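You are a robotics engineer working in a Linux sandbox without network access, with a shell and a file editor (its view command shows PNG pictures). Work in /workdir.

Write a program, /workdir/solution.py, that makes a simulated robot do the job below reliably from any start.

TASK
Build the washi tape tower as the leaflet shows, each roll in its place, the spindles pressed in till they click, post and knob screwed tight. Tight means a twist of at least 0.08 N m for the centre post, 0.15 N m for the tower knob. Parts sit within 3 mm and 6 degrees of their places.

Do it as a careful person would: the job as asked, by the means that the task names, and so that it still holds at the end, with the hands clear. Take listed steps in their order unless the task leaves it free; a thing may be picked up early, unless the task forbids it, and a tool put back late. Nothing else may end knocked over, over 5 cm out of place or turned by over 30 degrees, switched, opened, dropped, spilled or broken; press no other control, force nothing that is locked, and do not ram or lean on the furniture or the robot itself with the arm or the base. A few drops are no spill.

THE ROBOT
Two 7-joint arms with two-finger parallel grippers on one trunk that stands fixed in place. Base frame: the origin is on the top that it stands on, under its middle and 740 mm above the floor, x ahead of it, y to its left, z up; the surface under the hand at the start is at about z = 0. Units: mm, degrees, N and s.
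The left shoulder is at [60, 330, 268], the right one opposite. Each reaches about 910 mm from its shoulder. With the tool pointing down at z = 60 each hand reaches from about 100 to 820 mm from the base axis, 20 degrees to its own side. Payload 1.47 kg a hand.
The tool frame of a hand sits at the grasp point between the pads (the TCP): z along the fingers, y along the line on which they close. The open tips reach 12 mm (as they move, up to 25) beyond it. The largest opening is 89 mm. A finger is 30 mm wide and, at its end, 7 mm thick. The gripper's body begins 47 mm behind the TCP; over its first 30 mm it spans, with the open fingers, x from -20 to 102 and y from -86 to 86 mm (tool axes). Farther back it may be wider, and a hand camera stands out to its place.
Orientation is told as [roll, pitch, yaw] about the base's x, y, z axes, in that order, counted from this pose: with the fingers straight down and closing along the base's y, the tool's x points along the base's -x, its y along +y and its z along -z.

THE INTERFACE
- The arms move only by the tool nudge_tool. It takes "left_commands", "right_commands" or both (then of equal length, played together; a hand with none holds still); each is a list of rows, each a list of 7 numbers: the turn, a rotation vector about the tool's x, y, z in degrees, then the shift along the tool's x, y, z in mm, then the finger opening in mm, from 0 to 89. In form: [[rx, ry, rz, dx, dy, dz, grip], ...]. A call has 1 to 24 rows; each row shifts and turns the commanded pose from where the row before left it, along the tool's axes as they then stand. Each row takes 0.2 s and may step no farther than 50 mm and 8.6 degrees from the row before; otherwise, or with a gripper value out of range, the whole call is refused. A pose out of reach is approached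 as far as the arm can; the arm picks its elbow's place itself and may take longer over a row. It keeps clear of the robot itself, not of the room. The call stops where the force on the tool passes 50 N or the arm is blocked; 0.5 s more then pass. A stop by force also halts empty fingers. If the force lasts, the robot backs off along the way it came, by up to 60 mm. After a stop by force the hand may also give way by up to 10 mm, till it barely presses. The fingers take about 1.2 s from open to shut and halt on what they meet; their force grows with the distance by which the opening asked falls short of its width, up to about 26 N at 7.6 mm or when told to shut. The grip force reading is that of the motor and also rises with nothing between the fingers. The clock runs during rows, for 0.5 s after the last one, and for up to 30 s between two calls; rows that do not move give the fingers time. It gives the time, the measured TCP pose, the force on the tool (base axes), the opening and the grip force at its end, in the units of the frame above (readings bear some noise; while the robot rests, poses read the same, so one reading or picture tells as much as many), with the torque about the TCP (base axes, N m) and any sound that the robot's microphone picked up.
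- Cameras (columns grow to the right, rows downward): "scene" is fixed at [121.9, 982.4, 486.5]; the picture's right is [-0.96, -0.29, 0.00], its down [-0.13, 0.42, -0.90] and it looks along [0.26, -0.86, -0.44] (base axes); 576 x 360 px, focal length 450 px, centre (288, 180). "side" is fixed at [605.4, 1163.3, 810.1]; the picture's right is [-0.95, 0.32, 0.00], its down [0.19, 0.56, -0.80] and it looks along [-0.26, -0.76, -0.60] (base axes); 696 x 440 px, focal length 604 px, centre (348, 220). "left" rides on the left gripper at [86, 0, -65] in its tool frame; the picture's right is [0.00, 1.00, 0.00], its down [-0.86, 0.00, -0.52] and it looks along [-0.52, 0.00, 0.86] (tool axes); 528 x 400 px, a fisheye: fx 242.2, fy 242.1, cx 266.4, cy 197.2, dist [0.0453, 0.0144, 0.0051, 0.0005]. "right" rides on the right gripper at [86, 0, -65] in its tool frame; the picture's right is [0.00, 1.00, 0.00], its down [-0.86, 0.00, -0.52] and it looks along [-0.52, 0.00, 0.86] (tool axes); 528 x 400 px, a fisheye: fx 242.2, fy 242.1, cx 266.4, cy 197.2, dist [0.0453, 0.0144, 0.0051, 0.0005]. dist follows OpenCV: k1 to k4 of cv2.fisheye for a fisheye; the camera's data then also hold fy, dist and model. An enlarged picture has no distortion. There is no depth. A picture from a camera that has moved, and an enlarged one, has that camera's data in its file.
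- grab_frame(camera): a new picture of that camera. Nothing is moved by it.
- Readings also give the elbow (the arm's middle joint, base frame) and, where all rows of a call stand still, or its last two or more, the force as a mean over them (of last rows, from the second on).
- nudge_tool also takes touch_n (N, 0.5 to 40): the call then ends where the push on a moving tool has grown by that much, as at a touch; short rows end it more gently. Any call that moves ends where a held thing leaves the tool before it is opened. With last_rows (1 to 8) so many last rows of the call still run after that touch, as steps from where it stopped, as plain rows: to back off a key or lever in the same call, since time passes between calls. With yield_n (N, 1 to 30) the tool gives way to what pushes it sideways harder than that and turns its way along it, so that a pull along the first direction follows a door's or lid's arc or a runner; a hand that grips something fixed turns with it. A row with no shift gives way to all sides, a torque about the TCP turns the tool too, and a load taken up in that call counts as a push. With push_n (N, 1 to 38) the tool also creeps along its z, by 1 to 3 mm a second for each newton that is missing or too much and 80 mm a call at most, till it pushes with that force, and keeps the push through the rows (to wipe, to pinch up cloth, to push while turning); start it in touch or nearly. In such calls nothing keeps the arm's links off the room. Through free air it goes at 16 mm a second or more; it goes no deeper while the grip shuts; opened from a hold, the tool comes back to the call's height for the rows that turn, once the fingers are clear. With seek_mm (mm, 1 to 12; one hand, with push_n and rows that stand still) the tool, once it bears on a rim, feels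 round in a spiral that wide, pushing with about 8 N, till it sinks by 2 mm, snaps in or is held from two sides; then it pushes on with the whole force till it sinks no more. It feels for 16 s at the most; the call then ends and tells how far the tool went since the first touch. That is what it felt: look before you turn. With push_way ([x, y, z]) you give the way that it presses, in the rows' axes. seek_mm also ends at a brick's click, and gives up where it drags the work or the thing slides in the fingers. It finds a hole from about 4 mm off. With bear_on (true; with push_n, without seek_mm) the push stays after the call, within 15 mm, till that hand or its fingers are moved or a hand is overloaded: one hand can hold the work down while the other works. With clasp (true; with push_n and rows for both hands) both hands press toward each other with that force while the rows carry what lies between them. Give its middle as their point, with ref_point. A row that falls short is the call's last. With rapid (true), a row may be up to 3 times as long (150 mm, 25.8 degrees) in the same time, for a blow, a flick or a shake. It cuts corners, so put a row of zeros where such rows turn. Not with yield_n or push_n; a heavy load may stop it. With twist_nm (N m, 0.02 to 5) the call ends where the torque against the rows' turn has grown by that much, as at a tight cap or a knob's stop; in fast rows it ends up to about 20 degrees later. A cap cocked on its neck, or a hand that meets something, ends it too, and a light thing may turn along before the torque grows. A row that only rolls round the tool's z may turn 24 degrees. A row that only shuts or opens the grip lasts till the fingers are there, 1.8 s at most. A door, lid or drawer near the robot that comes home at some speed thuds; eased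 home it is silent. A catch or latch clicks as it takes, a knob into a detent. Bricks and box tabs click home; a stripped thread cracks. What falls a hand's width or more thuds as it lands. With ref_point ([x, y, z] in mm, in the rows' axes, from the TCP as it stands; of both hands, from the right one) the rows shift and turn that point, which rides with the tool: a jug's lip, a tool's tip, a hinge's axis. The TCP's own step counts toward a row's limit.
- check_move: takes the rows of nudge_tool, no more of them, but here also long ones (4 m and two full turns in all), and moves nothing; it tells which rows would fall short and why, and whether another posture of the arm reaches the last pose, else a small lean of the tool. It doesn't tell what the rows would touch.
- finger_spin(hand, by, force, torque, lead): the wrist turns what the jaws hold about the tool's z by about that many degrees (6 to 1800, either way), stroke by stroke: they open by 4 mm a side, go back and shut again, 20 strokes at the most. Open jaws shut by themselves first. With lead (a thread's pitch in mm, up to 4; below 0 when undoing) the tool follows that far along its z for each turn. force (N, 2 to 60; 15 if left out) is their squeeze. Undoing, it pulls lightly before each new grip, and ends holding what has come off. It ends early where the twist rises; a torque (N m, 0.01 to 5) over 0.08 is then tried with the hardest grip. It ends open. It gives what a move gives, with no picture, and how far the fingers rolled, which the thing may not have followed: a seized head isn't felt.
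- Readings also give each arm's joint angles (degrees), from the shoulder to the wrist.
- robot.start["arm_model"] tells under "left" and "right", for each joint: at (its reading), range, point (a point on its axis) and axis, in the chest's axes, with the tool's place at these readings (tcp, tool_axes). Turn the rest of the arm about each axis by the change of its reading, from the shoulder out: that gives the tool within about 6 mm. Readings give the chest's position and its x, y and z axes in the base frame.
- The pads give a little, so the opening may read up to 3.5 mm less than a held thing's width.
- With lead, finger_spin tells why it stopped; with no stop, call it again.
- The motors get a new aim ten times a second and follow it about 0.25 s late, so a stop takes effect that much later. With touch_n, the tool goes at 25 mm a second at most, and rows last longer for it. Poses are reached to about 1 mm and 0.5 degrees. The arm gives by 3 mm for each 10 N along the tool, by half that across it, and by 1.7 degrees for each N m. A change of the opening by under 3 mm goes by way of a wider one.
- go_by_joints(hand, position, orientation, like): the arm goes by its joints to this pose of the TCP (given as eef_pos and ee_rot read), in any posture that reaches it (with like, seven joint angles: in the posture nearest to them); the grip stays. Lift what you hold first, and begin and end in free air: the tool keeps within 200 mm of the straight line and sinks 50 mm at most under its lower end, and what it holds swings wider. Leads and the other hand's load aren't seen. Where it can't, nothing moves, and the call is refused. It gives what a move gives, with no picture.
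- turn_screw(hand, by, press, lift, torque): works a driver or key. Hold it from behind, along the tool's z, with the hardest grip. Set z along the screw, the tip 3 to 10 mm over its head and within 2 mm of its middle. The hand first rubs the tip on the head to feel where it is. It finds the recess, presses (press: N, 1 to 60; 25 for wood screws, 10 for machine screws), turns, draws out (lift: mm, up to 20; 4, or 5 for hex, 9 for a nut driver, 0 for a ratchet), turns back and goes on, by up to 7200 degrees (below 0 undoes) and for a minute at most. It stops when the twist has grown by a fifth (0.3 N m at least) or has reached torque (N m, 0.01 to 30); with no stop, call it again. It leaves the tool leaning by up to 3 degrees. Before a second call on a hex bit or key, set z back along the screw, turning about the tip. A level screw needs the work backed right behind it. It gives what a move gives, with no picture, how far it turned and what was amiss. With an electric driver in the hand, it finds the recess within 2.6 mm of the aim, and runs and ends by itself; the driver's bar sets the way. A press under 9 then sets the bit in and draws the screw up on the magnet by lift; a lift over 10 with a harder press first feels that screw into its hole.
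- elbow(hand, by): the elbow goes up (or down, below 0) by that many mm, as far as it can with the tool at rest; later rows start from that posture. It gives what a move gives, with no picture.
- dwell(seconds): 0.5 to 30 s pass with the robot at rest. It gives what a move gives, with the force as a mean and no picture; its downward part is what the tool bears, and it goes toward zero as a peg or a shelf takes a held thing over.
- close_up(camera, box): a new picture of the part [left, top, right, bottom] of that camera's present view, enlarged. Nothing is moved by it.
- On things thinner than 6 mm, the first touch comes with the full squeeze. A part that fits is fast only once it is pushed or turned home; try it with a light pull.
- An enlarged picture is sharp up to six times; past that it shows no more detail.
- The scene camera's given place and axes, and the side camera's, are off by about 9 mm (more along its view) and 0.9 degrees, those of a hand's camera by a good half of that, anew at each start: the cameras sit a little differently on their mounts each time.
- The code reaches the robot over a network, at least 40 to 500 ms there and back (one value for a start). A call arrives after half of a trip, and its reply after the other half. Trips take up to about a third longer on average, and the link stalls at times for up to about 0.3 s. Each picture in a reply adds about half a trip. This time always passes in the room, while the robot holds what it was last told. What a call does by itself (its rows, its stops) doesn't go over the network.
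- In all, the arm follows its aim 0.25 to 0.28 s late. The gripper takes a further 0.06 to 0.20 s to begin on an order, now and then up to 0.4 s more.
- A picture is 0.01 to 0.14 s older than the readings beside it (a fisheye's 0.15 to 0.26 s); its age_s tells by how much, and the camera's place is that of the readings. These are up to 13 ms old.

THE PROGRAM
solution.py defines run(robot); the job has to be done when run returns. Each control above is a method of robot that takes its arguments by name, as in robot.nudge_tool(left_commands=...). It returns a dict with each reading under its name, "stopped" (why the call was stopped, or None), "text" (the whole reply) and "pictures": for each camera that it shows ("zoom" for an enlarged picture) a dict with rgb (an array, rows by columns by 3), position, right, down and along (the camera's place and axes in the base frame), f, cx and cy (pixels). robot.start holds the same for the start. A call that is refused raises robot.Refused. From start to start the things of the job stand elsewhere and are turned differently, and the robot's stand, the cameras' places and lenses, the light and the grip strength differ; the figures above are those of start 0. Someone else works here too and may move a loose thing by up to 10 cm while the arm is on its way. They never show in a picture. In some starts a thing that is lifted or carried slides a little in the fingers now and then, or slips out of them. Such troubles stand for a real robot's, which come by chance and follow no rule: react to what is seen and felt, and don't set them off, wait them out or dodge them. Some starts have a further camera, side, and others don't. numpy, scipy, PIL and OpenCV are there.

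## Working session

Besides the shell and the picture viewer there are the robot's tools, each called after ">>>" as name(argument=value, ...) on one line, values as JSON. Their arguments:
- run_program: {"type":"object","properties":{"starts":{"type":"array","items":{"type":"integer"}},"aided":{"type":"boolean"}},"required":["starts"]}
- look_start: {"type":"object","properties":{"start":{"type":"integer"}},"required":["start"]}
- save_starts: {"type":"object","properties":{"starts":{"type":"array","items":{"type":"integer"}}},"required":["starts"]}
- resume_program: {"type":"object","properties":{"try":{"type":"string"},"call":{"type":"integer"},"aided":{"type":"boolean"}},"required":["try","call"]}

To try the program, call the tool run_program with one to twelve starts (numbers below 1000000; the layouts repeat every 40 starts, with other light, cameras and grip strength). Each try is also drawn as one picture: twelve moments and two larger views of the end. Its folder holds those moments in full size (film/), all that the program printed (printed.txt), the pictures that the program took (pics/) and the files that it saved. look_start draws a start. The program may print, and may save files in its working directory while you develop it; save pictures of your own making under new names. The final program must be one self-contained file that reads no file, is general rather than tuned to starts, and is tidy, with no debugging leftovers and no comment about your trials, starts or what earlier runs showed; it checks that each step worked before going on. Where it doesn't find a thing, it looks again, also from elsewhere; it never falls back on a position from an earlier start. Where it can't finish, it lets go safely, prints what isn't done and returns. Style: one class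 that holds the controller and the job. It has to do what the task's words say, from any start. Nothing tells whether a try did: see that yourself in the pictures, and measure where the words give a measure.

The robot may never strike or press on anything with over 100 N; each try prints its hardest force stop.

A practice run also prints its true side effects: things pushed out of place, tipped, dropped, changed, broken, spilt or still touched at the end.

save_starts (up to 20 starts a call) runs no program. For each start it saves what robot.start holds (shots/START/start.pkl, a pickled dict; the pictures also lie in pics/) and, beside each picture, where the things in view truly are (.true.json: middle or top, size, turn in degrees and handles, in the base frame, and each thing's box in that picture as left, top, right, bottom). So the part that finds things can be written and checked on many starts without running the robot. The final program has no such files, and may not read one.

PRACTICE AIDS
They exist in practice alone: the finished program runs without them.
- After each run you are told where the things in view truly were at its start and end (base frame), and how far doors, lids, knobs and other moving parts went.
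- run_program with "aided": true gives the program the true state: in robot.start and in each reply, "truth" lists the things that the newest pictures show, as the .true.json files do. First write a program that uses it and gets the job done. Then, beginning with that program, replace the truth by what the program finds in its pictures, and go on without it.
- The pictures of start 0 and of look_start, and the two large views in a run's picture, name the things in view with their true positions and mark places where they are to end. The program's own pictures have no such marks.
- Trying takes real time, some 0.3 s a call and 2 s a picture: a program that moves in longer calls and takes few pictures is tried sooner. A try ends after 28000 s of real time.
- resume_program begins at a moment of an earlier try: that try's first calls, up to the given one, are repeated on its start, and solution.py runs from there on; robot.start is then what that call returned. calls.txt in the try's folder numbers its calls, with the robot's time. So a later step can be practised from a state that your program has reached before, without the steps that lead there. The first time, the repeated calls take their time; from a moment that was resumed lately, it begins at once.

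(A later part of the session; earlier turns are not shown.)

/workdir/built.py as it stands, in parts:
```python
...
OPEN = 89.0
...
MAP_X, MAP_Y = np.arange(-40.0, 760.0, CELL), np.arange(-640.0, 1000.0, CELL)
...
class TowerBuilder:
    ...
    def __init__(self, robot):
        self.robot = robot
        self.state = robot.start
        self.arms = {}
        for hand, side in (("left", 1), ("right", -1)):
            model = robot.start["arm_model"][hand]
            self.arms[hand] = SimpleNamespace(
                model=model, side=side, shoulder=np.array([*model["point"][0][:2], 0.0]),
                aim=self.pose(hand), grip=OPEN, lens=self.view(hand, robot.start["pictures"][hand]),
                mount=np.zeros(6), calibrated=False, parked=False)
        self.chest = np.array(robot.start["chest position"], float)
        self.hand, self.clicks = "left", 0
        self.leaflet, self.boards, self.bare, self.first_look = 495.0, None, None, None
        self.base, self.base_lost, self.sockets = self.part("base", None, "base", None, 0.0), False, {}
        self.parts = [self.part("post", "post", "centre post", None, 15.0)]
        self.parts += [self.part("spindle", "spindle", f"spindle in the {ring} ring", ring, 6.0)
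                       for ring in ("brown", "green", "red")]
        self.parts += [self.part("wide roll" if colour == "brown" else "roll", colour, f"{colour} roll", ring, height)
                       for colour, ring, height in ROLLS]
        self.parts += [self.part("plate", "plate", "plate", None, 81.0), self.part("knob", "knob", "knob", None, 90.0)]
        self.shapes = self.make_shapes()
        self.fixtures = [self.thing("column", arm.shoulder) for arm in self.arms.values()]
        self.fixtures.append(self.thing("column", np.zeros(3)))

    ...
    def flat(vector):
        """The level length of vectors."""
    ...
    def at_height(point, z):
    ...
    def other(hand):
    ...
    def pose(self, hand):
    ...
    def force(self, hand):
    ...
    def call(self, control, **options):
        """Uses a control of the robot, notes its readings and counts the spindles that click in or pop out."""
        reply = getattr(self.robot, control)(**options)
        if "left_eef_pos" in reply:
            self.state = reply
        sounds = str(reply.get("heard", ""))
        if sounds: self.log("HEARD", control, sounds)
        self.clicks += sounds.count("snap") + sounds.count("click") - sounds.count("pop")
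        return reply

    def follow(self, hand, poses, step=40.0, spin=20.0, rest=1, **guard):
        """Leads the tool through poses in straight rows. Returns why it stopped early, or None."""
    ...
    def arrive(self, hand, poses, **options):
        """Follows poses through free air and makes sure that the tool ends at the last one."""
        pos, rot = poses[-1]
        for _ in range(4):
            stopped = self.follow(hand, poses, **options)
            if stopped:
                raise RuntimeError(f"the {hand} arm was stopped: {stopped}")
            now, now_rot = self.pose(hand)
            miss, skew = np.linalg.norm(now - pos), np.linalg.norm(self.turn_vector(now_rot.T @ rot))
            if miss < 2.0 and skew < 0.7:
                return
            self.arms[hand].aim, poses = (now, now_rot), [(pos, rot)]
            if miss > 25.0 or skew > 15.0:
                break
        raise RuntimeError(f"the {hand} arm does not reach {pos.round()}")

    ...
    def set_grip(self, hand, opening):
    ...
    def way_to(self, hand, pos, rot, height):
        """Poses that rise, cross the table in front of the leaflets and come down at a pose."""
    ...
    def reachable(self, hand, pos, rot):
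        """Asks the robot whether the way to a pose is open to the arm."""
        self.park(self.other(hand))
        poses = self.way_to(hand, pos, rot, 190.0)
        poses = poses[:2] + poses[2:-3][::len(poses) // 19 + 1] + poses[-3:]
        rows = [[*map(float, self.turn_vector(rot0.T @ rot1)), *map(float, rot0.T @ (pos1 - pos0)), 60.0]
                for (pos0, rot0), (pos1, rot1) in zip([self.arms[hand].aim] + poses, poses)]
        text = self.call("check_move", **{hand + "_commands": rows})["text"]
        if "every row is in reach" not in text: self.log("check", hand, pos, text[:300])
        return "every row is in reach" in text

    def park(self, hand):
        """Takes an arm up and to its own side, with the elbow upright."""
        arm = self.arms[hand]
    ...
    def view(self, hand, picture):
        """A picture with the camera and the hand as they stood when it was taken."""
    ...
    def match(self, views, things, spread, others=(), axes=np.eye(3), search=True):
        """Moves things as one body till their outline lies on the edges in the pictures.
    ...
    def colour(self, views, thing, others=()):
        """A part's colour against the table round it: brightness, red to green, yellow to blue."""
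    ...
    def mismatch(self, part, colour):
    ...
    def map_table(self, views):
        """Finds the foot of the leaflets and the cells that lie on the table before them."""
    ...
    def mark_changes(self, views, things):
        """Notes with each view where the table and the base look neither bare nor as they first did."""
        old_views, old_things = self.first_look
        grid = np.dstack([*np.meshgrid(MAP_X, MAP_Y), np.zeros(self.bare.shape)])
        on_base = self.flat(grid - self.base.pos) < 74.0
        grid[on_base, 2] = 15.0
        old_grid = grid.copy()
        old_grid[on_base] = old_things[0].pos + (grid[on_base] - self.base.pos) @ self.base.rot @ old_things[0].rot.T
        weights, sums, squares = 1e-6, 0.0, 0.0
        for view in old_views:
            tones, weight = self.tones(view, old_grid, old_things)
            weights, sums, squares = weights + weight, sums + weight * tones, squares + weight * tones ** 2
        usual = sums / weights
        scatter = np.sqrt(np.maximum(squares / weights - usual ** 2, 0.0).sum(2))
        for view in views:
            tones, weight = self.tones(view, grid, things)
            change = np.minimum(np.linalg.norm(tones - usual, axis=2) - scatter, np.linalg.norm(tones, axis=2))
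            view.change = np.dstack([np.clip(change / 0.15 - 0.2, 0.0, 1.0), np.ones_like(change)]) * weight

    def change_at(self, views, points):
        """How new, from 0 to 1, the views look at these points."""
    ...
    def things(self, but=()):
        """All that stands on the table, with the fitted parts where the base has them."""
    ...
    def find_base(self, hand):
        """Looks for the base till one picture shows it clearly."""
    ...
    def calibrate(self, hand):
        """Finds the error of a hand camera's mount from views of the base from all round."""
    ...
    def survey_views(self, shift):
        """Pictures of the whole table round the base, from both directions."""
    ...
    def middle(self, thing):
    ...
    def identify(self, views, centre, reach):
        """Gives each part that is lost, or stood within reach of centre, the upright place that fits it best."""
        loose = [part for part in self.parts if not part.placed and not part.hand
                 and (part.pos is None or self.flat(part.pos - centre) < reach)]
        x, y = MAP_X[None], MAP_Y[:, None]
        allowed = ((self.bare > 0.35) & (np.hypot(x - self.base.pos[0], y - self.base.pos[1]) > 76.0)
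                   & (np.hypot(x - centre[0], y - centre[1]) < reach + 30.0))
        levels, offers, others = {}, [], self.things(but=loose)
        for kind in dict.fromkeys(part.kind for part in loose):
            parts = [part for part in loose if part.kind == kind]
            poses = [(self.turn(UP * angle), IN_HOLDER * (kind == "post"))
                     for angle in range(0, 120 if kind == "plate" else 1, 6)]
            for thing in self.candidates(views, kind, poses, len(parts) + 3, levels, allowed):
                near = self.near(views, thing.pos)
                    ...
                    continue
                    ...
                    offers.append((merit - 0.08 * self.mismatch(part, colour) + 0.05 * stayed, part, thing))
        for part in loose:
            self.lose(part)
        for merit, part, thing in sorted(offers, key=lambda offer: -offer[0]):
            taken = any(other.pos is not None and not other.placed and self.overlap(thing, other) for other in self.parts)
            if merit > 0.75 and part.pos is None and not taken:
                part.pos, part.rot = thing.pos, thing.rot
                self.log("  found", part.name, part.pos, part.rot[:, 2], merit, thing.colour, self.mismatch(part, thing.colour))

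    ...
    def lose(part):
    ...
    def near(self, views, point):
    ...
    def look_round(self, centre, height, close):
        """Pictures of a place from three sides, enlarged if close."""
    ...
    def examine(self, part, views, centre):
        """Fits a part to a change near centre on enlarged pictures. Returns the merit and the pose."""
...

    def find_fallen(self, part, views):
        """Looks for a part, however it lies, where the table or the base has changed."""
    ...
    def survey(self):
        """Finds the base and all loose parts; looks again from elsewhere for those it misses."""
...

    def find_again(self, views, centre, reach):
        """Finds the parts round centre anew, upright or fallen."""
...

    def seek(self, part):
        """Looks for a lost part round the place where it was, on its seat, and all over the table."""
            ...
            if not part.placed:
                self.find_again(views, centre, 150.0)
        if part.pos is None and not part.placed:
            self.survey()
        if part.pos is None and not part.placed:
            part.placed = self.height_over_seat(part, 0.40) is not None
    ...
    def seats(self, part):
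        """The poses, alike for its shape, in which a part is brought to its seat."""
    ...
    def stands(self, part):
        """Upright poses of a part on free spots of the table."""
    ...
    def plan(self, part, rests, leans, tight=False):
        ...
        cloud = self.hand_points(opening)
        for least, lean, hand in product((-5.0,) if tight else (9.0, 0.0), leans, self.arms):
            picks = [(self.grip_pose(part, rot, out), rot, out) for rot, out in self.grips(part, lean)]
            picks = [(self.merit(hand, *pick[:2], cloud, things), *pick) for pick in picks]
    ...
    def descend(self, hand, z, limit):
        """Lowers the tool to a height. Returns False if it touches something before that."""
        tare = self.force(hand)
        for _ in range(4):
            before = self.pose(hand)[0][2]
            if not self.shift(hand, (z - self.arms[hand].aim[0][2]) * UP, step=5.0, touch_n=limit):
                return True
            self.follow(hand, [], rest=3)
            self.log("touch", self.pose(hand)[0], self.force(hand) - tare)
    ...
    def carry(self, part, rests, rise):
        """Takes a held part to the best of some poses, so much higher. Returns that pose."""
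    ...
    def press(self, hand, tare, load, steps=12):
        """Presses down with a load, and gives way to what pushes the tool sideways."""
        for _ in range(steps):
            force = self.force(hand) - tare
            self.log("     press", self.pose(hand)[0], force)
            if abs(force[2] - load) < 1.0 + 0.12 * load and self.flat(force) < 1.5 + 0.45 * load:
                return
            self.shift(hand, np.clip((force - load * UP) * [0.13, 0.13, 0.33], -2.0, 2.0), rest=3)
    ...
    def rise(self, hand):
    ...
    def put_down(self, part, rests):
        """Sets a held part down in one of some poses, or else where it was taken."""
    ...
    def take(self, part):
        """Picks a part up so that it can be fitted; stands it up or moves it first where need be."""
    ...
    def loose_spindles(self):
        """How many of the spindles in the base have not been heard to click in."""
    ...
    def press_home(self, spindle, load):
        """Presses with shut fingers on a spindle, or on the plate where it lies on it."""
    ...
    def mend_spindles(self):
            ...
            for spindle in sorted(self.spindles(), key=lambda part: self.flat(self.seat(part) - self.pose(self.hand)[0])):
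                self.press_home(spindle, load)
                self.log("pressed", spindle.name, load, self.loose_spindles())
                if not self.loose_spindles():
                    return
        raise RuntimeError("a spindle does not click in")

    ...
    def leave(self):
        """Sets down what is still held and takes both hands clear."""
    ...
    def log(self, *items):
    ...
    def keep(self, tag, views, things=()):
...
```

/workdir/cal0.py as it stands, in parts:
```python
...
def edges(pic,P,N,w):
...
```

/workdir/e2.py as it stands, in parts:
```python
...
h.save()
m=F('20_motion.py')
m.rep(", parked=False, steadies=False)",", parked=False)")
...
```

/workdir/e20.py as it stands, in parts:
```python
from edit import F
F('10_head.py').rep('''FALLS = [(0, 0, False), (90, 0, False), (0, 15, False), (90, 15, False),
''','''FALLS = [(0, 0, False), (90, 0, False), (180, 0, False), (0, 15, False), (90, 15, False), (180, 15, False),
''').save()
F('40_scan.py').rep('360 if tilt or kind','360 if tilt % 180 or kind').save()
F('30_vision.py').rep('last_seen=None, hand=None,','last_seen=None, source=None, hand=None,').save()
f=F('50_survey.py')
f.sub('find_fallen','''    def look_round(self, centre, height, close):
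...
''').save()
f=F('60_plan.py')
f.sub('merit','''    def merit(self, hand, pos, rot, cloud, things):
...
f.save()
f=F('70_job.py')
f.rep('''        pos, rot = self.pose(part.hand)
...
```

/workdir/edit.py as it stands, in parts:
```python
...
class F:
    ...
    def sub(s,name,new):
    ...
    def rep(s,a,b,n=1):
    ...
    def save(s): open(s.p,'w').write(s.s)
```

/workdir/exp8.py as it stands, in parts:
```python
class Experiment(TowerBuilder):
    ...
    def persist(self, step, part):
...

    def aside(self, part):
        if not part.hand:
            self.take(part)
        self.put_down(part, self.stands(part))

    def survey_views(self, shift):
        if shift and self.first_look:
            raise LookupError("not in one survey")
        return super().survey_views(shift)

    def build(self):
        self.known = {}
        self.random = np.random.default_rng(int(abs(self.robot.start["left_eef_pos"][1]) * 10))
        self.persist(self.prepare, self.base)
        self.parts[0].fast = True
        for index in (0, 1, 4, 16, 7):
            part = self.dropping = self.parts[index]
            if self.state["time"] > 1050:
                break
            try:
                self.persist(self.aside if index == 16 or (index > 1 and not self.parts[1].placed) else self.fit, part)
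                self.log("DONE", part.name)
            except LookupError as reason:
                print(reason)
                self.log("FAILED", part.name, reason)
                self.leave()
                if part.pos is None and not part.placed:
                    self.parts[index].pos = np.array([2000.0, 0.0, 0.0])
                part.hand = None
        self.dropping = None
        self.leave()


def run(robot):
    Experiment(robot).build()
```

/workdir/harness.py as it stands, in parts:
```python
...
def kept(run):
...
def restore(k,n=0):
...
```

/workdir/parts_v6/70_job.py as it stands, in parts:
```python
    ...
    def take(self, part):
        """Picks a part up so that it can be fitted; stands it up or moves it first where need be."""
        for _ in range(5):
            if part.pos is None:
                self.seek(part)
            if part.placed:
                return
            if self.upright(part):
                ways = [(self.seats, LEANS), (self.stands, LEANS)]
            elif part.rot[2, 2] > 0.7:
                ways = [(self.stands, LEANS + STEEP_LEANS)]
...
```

```bash
cd /workdir && cat > e21.py <<'E'
from edit import F
f=F('20_motion.py')
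f.sub('travel','''    def wound_up(self, hand):
        """Whether the arm has twisted one of its rolling joints near to its end on its ways."""
        return np.abs(self.state[hand + "_joint angles"])[[0, 2, 4]].max() > 150.0

    def travel(self, hand, pos, rot, height=190.0):
        """Goes to a pose over the top of all things, with the other arm out of the way."""
        self.park(self.other(hand))
        for may_unwind in (True, False):
            self.arms[hand].parked, self.hand = False, hand
            try:
                self.arrive(hand, self.way_to(hand, pos, rot, height)[:-1], rest=0)
            except RuntimeError:
                if not (may_unwind and self.wound_up(hand)):
                    raise
            self.log("  joints", np.array(self.state[hand + "_joint angles"]))
            if not (may_unwind and self.wound_up(hand)):
                break
            self.park(hand)
        if pos[2] < self.arms[hand].aim[0][2]:
            self.arrive(hand, [(pos, rot)])
''')
f.rep('''        if "every row is in reach" not in text: self.log("check", hand, pos, text[:300])
''','''        if "every row is in reach" not in text: self.log("check", hand, pos, text[:300])
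        if "another posture" in text and abs(self.state[hand + "_joint angles"][2]) > 20.0 and not self.arms[hand].parked:
            self.park(hand)
            return self.reachable(hand, pos, rot)
''')
f.rep('''        self.clicks += sounds.count("snap") + sounds.count("click") - sounds.count("pop")
''','''        self.clicks += sounds.count("snap") + sounds.count("click") - sounds.count("pop")
        if "snap" in sounds or "pop" in sounds:
            self.popped = sounds.rfind("pop") > sounds.rfind("snap")
''')
f.save()
F('10_head.py').rep('self.hand, self.clicks = "left", 0','self.hand, self.clicks, self.popped = "left", 0, False').save()
f=F('40_scan.py')
f.rep('''            view.change = np.dstack([np.clip(change / 0.15 - 0.2, 0.0, 1.0), np.ones_like(change)]) * weight
''','''            change = np.clip(change / 0.15 - 0.2, 0.0, 1.0) * known
            view.change = np.dstack([change, np.ones_like(change)]) * weight
''')
f.rep('''        usual = sums / weights
''','''        usual, known = sums / weights, np.minimum(weights[..., 0] / 0.5, 1.0)
''').save()
f=F('50_survey.py')
f.rep('''        for part in loose:
            self.lose(part)
        for merit, part, thing in sorted(offers, key=lambda offer: -offer[0]):
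''','''        for part in loose:
            if part.pos is not None:
                offers.append((0.76, part, SimpleNamespace(kind=part.kind, pos=part.pos, rot=part.rot, colour=np.zeros(3))))
            self.lose(part)
        for merit, part, thing in sorted(offers, key=lambda offer: -offer[0]):
''')
f.sub('examine','''    def examine(self, part, views, centre, upright=None):
        """Fits a part to a change near centre on enlarged pictures. Returns the merit and the pose."""
        others, options = self.things(but=[part]), [(0.0, None)]
        guesses = self.guesses(part, views, centre) + ([(upright, False)] if upright else [])
        close = self.look_round(self.at_height(centre, 0.0), 200.0, True) if guesses else []
        self.keep("examine", close, [self.thing("base", centre)] + [thing for thing, _ in guesses])
        for thing, leans in guesses if close else ():
            spread = np.array([3.0, 3.0, 2.0 * leans, 4.0 * leans, 4.0 * leans, 4.0])
            self.match(views, [thing], spread, others)
            quality = [self.match(close, [thing], share * spread, others) for share in (1.0, 0.6)][-1]
            change = self.change_at(views, thing.pos + self.shapes[part.kind].skin @ thing.rot.T).mean()
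            change = max(change, 0.7 * (thing is upright))
            odd = self.mismatch(part, self.colour(views, thing, others))
            if (thing.pos[2] + self.shapes[part.kind].edges[:, :3] @ thing.rot[2]).min() > -2.0:
                options.append((quality + 0.2 * change - 0.02 * np.clip(odd - 2.0, 0.0, 7.0) - 0.04 * leans, thing, quality, change, odd, leans))
        options.sort(key=lambda option: -option[0])
        for merit, thing, *rest in options[:-1][:4]: self.log("  fallen?", part.name, merit, self.middle(thing), thing.rot[:, 2], rest)
        return options[0][:2]
''')
f.sub('find_fallen','''    def find_again(self, part, views, centre, reach):
        """Finds the parts round centre anew, and a lost one, however it lies, where something has changed."""
        self.identify(views, centre, reach)
        self.mark_changes(views, self.things(but=[part]))
        grid = np.dstack([*np.meshgrid(MAP_X, MAP_Y), np.full(self.bare.shape, 15.0)])
        changes = cv2.GaussianBlur(self.change_at(views, grid), (0, 0), 6.0) * (self.bare > 0.3)
        places = [] if part.pos is None else [(part.pos, self.thing(part.kind, part.pos, part.rot))]
        while len(places) < 3:
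            for place, _ in places:
                changes *= self.flat(grid - place) > 44.0
            if changes.max() < 0.25:
                break
            places.append((grid[np.unravel_index(changes.argmax(), changes.shape)], None))
            self.log("  change", places[-1][0], changes.max())
        least = 0.42
        for place, upright in places:
            merit, thing = self.examine(part, self.near(views, place) or views, place, upright)
            if merit > least:
                least, part.pos, part.rot = merit, thing.pos, thing.rot
            if least > 0.52:
                break
''')
s=f.s; i=s.rindex('    def find_again('); j=s.index('    def seek(')
f.s=s[:i]+s[j:]
f.sub('survey','''    def survey(self, lost=None):
        """Finds the base and all loose parts, or a lost one; looks again from elsewhere for what it misses."""
        self.set_grip("left", OPEN)
        self.find_base("left")
        if not self.arms["left"].calibrated:
            self.calibrate("left")
        views = []
        for shift in (0.0, 90.0, -90.0):
            views += self.survey_views(shift)
            self.keep("survey", views)
            if lost:
                self.find_again(lost, views, self.base.pos, 1000.0)
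            else:
                self.map_table(views)
                self.identify(views, self.base.pos, 1000.0)
            if all(part.pos is not None for part in ([lost] if lost else self.parts)):
                break
        if not self.first_look:
            self.first_look = views, [self.thing(thing.kind, thing.pos, thing.rot) for thing in self.things()]
            if self.parts[0].pos is not None:
                self.fixtures.append(self.thing("holder", self.at_height(self.parts[0].pos, 0.0)))
''')
f.rep('self.find_again(views, centre, 150.0)','self.find_again(part, views, centre, 150.0)').rep('''            self.survey()
''','''            self.survey(part)
''')
f.save()
F('60_plan.py').rep('''        for least, lean, hand in product((-5.0,) if tight else (9.0, 0.0), leans, self.arms):
''','''        hands = sorted(self.arms, reverse=part.mishaps % 3 == 2)
        for least, lean, hand in product((-5.0,) if tight else (9.0, 0.0), leans, hands):
''').save()
f=F('70_job.py')
f.rep('''        """Presses down with a load, and gives way to what pushes the tool sideways."""
        for _ in range(steps):
''','''        """Presses down with a load or till a click, and gives way to what pushes the tool sideways."""
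        clicks = self.clicks
        for _ in range(steps):
''').rep('''            if abs(force[2] - load) < 1.0 + 0.12 * load and self.flat(force) < 1.5 + 0.45 * load:
''','''            if self.clicks > clicks or (abs(force[2] - load) < 1.0 + 0.12 * load and self.flat(force) < 1.5 + 0.45 * load):
''')
f.rep('''        tare = self.force(hand)
        self.descend(hand, pos[2], 3.0)
        self.press(hand, tare, load)
        self.press(hand, tare, 0.0, 4)
        self.rise(hand)
''','''        tare, self.popped = self.force(hand), False
        self.descend(hand, pos[2], 3.0)
        self.press(hand, tare, load)
        self.rise(hand)
''')
f.rep('''                self.press_home(spindle, load)
                self.log("pressed", spindle.name, load, self.loose_spindles())
                if not self.loose_spindles():
                    return
''','''                for _ in range(5):
                    self.press_home(spindle, load)
                    self.log("pressed", spindle.name, load, self.loose_spindles())
                    if not self.loose_spindles():
                        return
                    if not self.popped:
                        break
''').save()
E
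PYTHONPATH=. python3 e21.py && cat > t22.py <<'E'
from harness import *
from built import *
CASES=[('025_start2',3,0),('025_start2',14,1),('025_start2',18,1),('025_start2',27,16),('025_start2',31,7),('025_start4',9,1),('025_start4',21,4),('025_start4',27,7),('025_start13',3,0),('025_start13',11,1),('025_start13',26,4),('025_start13',35,7),('025_start15',3,0),('025_start15',12,1),('025_start15',21,4),('025_start15',26,16),('025_start15',35,7),('026_start14',2,0),('026_start14',34,0),('026_start14',14,0),('026_start14',39,0)]
for run,i,pi in CASES:
    K=kept(run); k=K[i]
    b=restore(k); views=k['views']; part=b.parts[pi]
    del b.log; b.log=lambda *a: print('   ',*[np.round(x,2) if not isinstance(x,(str,bool)) else x for x in a]) if a[0]=='  change' else None
    j=[n for n,kk in enumerate(K) if kk['tag']=='survey' and kk['time']<210][-1]
    old=K[j]['views']; b.map_table(old)
    bo=restore(K[j+1]); 
    if run=='026_start14': bo.parts[0].pos=np.array([424.4,-206.4,4])
    b.first_look=old,[t for t in bo.things() if t.kind!='holder']
    b.examine=lambda part,v,place,up: (print('    upright',place.round()) if up else None,(0,None))[1]
    print(run,i,part.name,'last',part.last_seen.round()); t=time.time()
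    b.find_again(part,views,part.last_seen if k['tag']=='seek' else b.base.pos,150 if k['tag']=='seek' else 1000)
E
python3 t22.py
```

```text
Traceback (most recent call last):
  File "/workdir/e21.py", line 36, in <module>
    F('10_head.py').rep('self.hand, self.clicks = "left", 0','self.hand, self.clicks, self.popped = "left", 0, False').save()
    ~~~~~~~~~~~~~~~~~~~^^^^^^^^^^^^^^^^^^^^^^^^^^^^^^^^^^^^^^^^^^^^^^^^^^^^^^^^^^^^^^^^^^^^^^^^^^^^^^^^^^^^^^^^^^^^^^^
  File "/workdir/edit.py", line 9, in rep
    assert s.s.count(a)>=1,a
           ^^^^^^^^^^^^^^^
AssertionError: self.hand, self.clicks = "left", 0
python3.13: can't open file '/workdir/t22.py': [Errno 2] No such file or directory
```

```bash
cd /workdir && python3 - <<'E'
s=open('e21.py').read()
i=s.index("F('10_head.py')")
open('e21.py','w').write("from edit import F\n"+s[i:].replace("F('10_head.py')","F('20_motion.py')"))
E
PYTHONPATH=. python3 e21.py && cat > t22.py <<'E'
from harness import *
from built import *
CASES=[('025_start2',3,0),('025_start2',14,1),('025_start2',18,1),('025_start2',27,16),('025_start2',31,7),('025_start4',9,1),('025_start4',21,4),('025_start4',27,7),('025_start13',3,0),('025_start13',11,1),('025_start13',26,4),('025_start13',35,7),('025_start15',3,0),('025_start15',12,1),('025_start15',21,4),('025_start15',26,16),('025_start15',35,7),('026_start14',2,0),('026_start14',34,0),('026_start14',14,0),('026_start14',39,0)]
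for run,i,pi in CASES:
    K=kept(run); k=K[i]
    b=restore(k); views=k['views']; part=b.parts[pi]
    del b.log; b.log=lambda *a: print('   ',*[np.round(x,2) if not isinstance(x,(str,bool)) else x for x in a],end='') if a[0]=='  change' else None
    j=[n for n,kk in enumerate(K) if kk['tag']=='survey' and kk['time']<210][-1]
    old=K[j]['views']; b.map_table(old)
    bo=restore(K[j+1]); 
    if run=='026_start14': bo.parts[0].pos=np.array([424.4,-206.4,4])
    b.first_look=old,[t for t in bo.things() if t.kind!='holder']
    b.examine=lambda part,v,place,up: (print('    upright',place.round(),end='') if up else None,(0,None))[1]
    print('\n',run,i,part.name,'last',part.last_seen.round()); t=time.time()
    b.find_again(part,views,part.last_seen if k['tag']=='seek' else b.base.pos,150 if k['tag']=='seek' else 1000)
E
python3 t22.py
```

```text
 025_start2 3 centre post last [421. 378. 191.]
      change [522. 330.  15.] 0.79      change [640. 184.  15.] 0.51      change [594. 632.  15.] 0.51
 025_start2 14 spindle in the brown ring last [440. 364. 200.]
      change [322. 344.  15.] 0.58      change [620. 638.  15.] 0.48      change [648. 184.  15.] 0.46
 025_start2 18 spindle in the brown ring last [317. 199.   0.]
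      change [324. 194.  15.] 0.81      change [ 306. -114.   15.] 0.4      change [ 430. -114.   15.] 0.33
 025_start2 27 knob last [433. 334. 167.]
      change [292. 194.  15.] 0.58      change [248. 184.  15.] 0.53    upright [376. 169.   0.]
 025_start2 31 cream roll last [329. 491. 156.]
      change [276. 210.  15.] 0.53      change [282. 850.  15.] 0.49    upright [305. 510.   0.]
 025_start4 9 spindle in the brown ring last [443. 118. 203.]
      change [446. 108.  15.] 0.61      change [634. -78.  15.] 0.44      change [454. 152.  15.] 0.43
 025_start4 21 brown roll last [545. 288. 166.]
      change [440.  96.  15.] 0.52      change [620. 394.  15.] 0.44    upright [522. 338.   0.]
 025_start4 27 cream roll last [135. 119. 160.]
      change [440. 132.  15.] 0.44      change [230.  52.  15.] 0.44    upright [118. 154.   0.]
 025_start13 3 centre post last [ 387. -116.  188.]
      change [ 606. -254.   15.] 0.57      change [ 562. -264.   15.] 0.44    upright [ 399. -168.    4.]
 025_start13 11 spindle in the brown ring last [290. -15. 199.]
      change [186.  -6.  15.] 0.52      change [ 532. -198.   15.] 0.42      change [230.  -8.  15.] 0.41
 025_start13 26 brown roll last [197. -84. 171.]
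      change [ 162. -142.   15.] 0.84      change [414. -62.  15.] 0.61      change [ 176. -100.   15.] 0.48Traceback (most recent call last):
  File "/workdir/t22.py", line 14, in <module>
    print('\n',run,i,part.name,'last',part.last_seen.round()); t=time.time()
                                      ^^^^^^^^^^^^^^^^^^^^
AttributeError: 'NoneType' object has no attribute 'round'
```

```bash
cd /workdir && python3 - <<'E'
from edit import F
F('50_survey.py').rep('''* (self.bare > 0.3)
''','''* (self.bare > 0.3)
        changes *= MAP_X < self.leaflet + 20.0
''').save()
s=open('exp8.py').read()
i=s.index('    def aside('); j=s.index('def run(robot)')
s=s[:i]+'''    def aside(self, part):
        if not part.hand:
            self.take(part)
        if self.dropping:
            self.carry(part, self.seats(part), part.entry + 28.0 - part.height)
        self.put_down(part, self.stands(part))

    def survey_views(self, shift):
        if shift and self.first_look:
            raise LookupError("not in one survey")
        return super().survey_views(shift)

    def build(self):
        self.known = {}
        self.random = np.random.default_rng(int(abs(self.robot.start["left_eef_pos"][1]) * 10) + 1)
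        self.persist(self.prepare, self.base)
        for index in (1, 16, 0, 15, 4, 2):
            part = self.dropping = self.parts[index]
            if self.state["time"] > 1000:
                break
            try:
                self.persist(self.aside, part)
                self.log("DONE", part.name)
            except LookupError as reason:
                print(reason)
                self.log("FAILED", part.name, reason)
                self.leave()
                part.hand = None
        self.dropping = None
        self.leave()


'''+s[j:]
s=s.replace('range(5)','range(4)')
open('exp9.py','w').write(s)
E
python3 mk.py exp9.py && python3 -c "import solution"
```

```text
97721
```

>>> run_program(starts=[14,2,13,4], aided=true)

```text
start 14: the program ran to its end; ended at 1573 s after 812 calls; force stops 0; side effects: none; picture: runs/027_start14/film.png
truly, at the start (base frame, mm): tape tower base middle [315.0, -52.0, 13.0], turned 78.0 degrees; three-armed plate middle [305.0, -228.0, 5.0], turned -91.0 degrees; maple washi roll middle [323.0, 95.0, 8.0], turned 47.0 degrees; striped washi roll middle [152.0, -213.0, 8.0], turned -80.0 degrees; daisy washi roll middle [266.0, 304.0, 8.0], turned 16.0 degrees; spotted washi roll middle [386.0, 175.0, 8.0], turned 49.0 degrees; fern washi roll middle [104.0, 105.0, 8.0], turned 116.0 degrees; striped washi roll middle [245.0, 190.0, 8.0], turned 158.0 degrees; starry washi roll middle [458.0, 309.0, 8.0], turned -58.0 degrees; spotted washi roll middle [159.0, 214.0, 8.0], turned -174.0 degrees; maple washi roll middle [200.0, 84.0, 15.0], turned 175.0 degrees; fern washi roll middle [162.0, -81.0, 8.0], turned -108.0 degrees; starry washi roll middle [373.0, 303.0, 8.0],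 turned 23.0 degrees; centre post middle [424.0, -205.0, 46.0], turned -67.0 degrees; tape spindle middle [219.0, -280.0, 41.0], turned 47.0 degrees; tape spindle middle [159.0, -332.0, 41.0], turned 41.0 degrees
truly, at the end (base frame, mm): tape tower base middle [315.0, -52.0, 13.0], turned 78.0 degrees; three-armed plate middle [304.0, -230.0, 5.0], turned -90.0 degrees; maple washi roll middle [323.0, 95.0, 8.0], turned 47.0 degrees; striped washi roll middle [152.0, -213.0, 8.0], turned -80.0 degrees; daisy washi roll middle [266.0, 304.0, 8.0], turned 16.0 degrees; spotted washi roll middle [386.0, 175.0, 8.0], turned 49.0 degrees; fern washi roll middle [104.0, 105.0, 8.0], turned 116.0 degrees; striped washi roll middle [245.0, 190.0, 8.0], turned 158.0 degrees; starry washi roll middle [458.0, 309.0, 8.0], turned -58.0 degrees; spotted washi roll middle [159.0, 214.0, 8.0], turned -174.0 degrees; maple washi roll middle [200.0, 84.0, 15.0], turned 175.0 degrees; fern washi roll middle [162.0, -81.0, 8.0], turned -108.0 degrees; starry washi roll middle [373.0, 303.0, 8.0], turned 23.0 degrees; centre post middle [440.0, -200.0, 49.0], turned -83.0 degrees; tape spindle middle [420.0, 58.0, 41.0], turned -86.0 degrees; tape spindle middle [159.0, -332.0, 41.0], turned 41.0 degrees
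spindle in the brown ring: let go for practice
knob: let go for practice
centre post: let go for practice
centre post: it is not where it was seen
not in one survey

start 2: the program ran to its end; ended at 1368 s after 704 calls; force stops 0; side effects: none; picture: runs/027_start2/film.png
truly, at the start (base frame, mm): tape tower base middle [425.0, 412.0, 13.0], turned -81.0 degrees; three-armed plate middle [199.0, 244.0, 5.0], turned -16.0 degrees; maple washi roll middle [298.0, 385.0, 8.0], turned 10.0 degrees; striped washi roll middle [317.0, 677.0, 8.0], turned -102.0 degrees; daisy washi roll middle [90.0, 640.0, 8.0], turned 65.0 degrees; spotted washi roll middle [555.0, 690.0, 8.0], turned 123.0 degrees; fern washi roll middle [470.0, 702.0, 8.0], turned -179.0 degrees; striped washi roll middle [416.0, 599.0, 8.0], turned 122.0 degrees; starry washi roll middle [495.0, 579.0, 8.0], turned 68.0 degrees; spotted washi roll middle [178.0, 750.0, 8.0], turned 53.0 degrees; maple washi roll middle [253.0, 780.0, 15.0], turned 129.0 degrees; fern washi roll middle [175.0, 536.0, 8.0], turned 178.0 degrees; starry washi roll middle [188.0, 419.0, 8.0], turned 16.0 degrees; centre post middle [387.0, 258.0, 46.0], turned -98.0 degrees; tape spindle middle [255.0, 623.0, 41.0], turned -87.0 degrees; tape spindle middle [229.0, 499.0, 41.0], turned -12.0 degrees
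truly, at the end (base frame, mm): tape tower base middle [425.0, 412.0, 13.0], turned -81.0 degrees; three-armed plate middle [434.0, 419.0, 29.0], turned 42.0 degrees; maple washi roll middle [298.0, 385.0, 8.0], turned 10.0 degrees; striped washi roll middle [317.0, 677.0, 8.0], turned -102.0 degrees; daisy washi roll middle [90.0, 640.0, 8.0], turned 65.0 degrees; spotted washi roll middle [555.0, 690.0, 8.0], turned 123.0 degrees; fern washi roll middle [470.0, 702.0, 8.0], turned -179.0 degrees; striped washi roll middle [416.0, 599.0, 8.0], turned 122.0 degrees; starry washi roll middle [495.0, 579.0, 8.0], turned 68.0 degrees; spotted washi roll middle [178.0, 750.0, 8.0], turned 53.0 degrees; maple washi roll middle [253.0, 780.0, 15.0], turned 129.0 degrees; fern washi roll middle [175.0, 536.0, 8.0], turned 178.0 degrees; starry washi roll middle [188.0, 419.0, 8.0], turned 16.0 degrees; centre post middle [359.0, 181.0, 42.0], turned 86.0 degrees; tape spindle middle [255.0, 623.0, 41.0], turned -87.0 degrees; tape spindle middle [485.0, 100.0, 41.0], turned -85.0 degrees
spindle in the brown ring: let go for practice
spindle in the brown ring: the left arm was stopped: stopped in row 16 (left hand): the held thing left the tool; the commanded pose is now the measured one
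knob: let go for practice
centre post: let go for practice
plate: let go for practice
plate: the base is not to be seen
plate: the base is not to be seen
the step with the plate keeps failing

start 13: the program ran to its end; ended at 1180 s after 692 calls; force stops 0; side effects: none; picture: runs/027_start13/film.png
truly, at the start (base frame, mm): tape tower base middle [366.0, -54.0, 13.0], turned -88.0 degrees; three-armed plate middle [243.0, -324.0, 5.0], turned -126.0 degrees; maple washi roll middle [268.0, 243.0, 8.0], turned -172.0 degrees; striped washi roll middle [303.0, 69.0, 8.0], turned 34.0 degrees; daisy washi roll middle [143.0, 99.0, 8.0], turned -122.0 degrees; spotted washi roll middle [217.0, 109.0, 8.0], turned -121.0 degrees; fern washi roll middle [484.0, 250.0, 8.0], turned -58.0 degrees; striped washi roll middle [203.0, 337.0, 8.0], turned -102.0 degrees; starry washi roll middle [351.0, 235.0, 8.0], turned -80.0 degrees; spotted washi roll middle [119.0, -5.0, 8.0], turned 61.0 degrees; maple washi roll middle [69.0, 202.0, 15.0], turned -173.0 degrees; fern washi roll middle [305.0, 324.0, 8.0], turned -173.0 degrees; starry washi roll middle [405.0, 150.0, 8.0], turned -66.0 degrees; centre post middle [413.0, -211.0, 46.0], turned -82.0 degrees; tape spindle middle [193.0, -55.0, 41.0], turned -76.0 degrees; tape spindle middle [237.0, 20.0, 41.0], turned -98.0 degrees
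truly, at the end (base frame, mm): tape tower base middle [366.0, -54.0, 13.0], turned -88.0 degrees; three-armed plate middle [429.0, 56.0, 10.0], turned 60.0 degrees; maple washi roll middle [268.0, 243.0, 8.0], turned -172.0 degrees; striped washi roll middle [303.0, 69.0, 8.0], turned 34.0 degrees; daisy washi roll middle [143.0, 99.0, 8.0], turned -122.0 degrees; spotted washi roll middle [217.0, 109.0, 8.0], turned -121.0 degrees; fern washi roll middle [484.0, 250.0, 8.0], turned -58.0 degrees; striped washi roll middle [203.0, 337.0, 8.0], turned -102.0 degrees; starry washi roll middle [351.0, 235.0, 8.0], turned -80.0 degrees; spotted washi roll middle [119.0, -5.0, 8.0], turned 61.0 degrees; maple washi roll middle [69.0, 202.0, 15.0], turned -173.0 degrees; fern washi roll middle [305.0, 324.0, 8.0], turned -173.0 degrees; starry washi roll middle [405.0, 150.0, 8.0], turned -66.0 degrees; centre post middle [438.0, -101.0, 8.0], turned -45.0 degrees; tape spindle middle [300.0, 158.0, 41.0], turned -42.0 degrees; tape spindle middle [237.0, 20.0, 41.0], turned -98.0 degrees
spindle in the brown ring: let go for practice
knob: it is not in the fingers
knob: let go for practice
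knob: it is not in the fingers
centre post: let go for practice
centre post: no hand gets at it
centre post: no hand gets at it
centre post: no hand gets at it
the step with the centre post keeps failing
plate: let go for practice
plate: the left arm was stopped: stopped in row 8 (left hand): the held thing left the tool; the commanded pose is now the measured one

start 4: the program ran to its end; ended at 1010 s after 508 calls; force stops 0; side effects: none; picture: runs/027_start4/film.png
truly, at the start (base frame, mm): tape tower base middle [408.0, 86.0, 13.0], turned -90.0 degrees; three-armed plate middle [209.0, -119.0, 5.0], turned -48.0 degrees; maple washi roll middle [418.0, 256.0, 8.0], turned -73.0 degrees; striped washi roll middle [573.0, 425.0, 8.0], turned 126.0 degrees; daisy washi roll middle [342.0, 220.0, 8.0], turned -96.0 degrees; spotted washi roll middle [333.0, 393.0, 8.0], turned -39.0 degrees; fern washi roll middle [96.0, 414.0, 8.0], turned 71.0 degrees; striped washi roll middle [448.0, 413.0, 8.0], turned 122.0 degrees; starry washi roll middle [178.0, 473.0, 8.0], turned -31.0 degrees; spotted washi roll middle [494.0, 305.0, 8.0], turned 59.0 degrees; maple washi roll middle [358.0, 465.0, 15.0], turned 14.0 degrees; fern washi roll middle [99.0, 186.0, 8.0], turned -57.0 degrees; starry washi roll middle [228.0, 167.0, 8.0], turned 114.0 degrees; centre post middle [419.0, -69.0, 46.0], turned -82.0 degrees; tape spindle middle [259.0, 317.0, 41.0], turned -97.0 degrees; tape spindle middle [241.0, 29.0, 41.0], turned -164.0 degrees
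truly, at the end (base frame, mm): tape tower base middle [408.0, 86.0, 13.0], turned -90.0 degrees; three-armed plate middle [164.0, -53.0, 5.0], turned -30.0 degrees; maple washi roll middle [418.0, 256.0, 8.0], turned -73.0 degrees; striped washi roll middle [573.0, 425.0, 8.0], turned 126.0 degrees; daisy washi roll middle [341.0, 223.0, 8.0], turned -95.0 degrees; spotted washi roll middle [333.0, 393.0, 8.0], turned -39.0 degrees; fern washi roll middle [96.0, 414.0, 8.0], turned 71.0 degrees; striped washi roll middle [448.0, 413.0, 8.0], turned 122.0 degrees; starry washi roll middle [178.0, 473.0, 8.0], turned -31.0 degrees; spotted washi roll middle [494.0, 305.0, 8.0], turned 59.0 degrees; maple washi roll middle [358.0, 465.0, 15.0], turned 14.0 degrees; fern washi roll middle [99.0, 186.0, 8.0], turned -57.0 degrees; starry washi roll middle [228.0, 167.0, 8.0], turned 114.0 degrees; centre post middle [408.0, 86.0, 61.0], turned -46.0 degrees; tape spindle middle [380.0, -220.0, 41.0], turned -161.0 degrees; tape spindle middle [241.0, 29.0, 41.0], turned -164.0 degrees
spindle in the brown ring: let go for practice
knob: let go for practice
knob: no hand gets at it
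knob: it is not where it was seen
knob: no hand gets at it
the step with the knob keeps failing
centre post: let go for practice
None
plate: it is not where it was seen
plate: let go for practice
```

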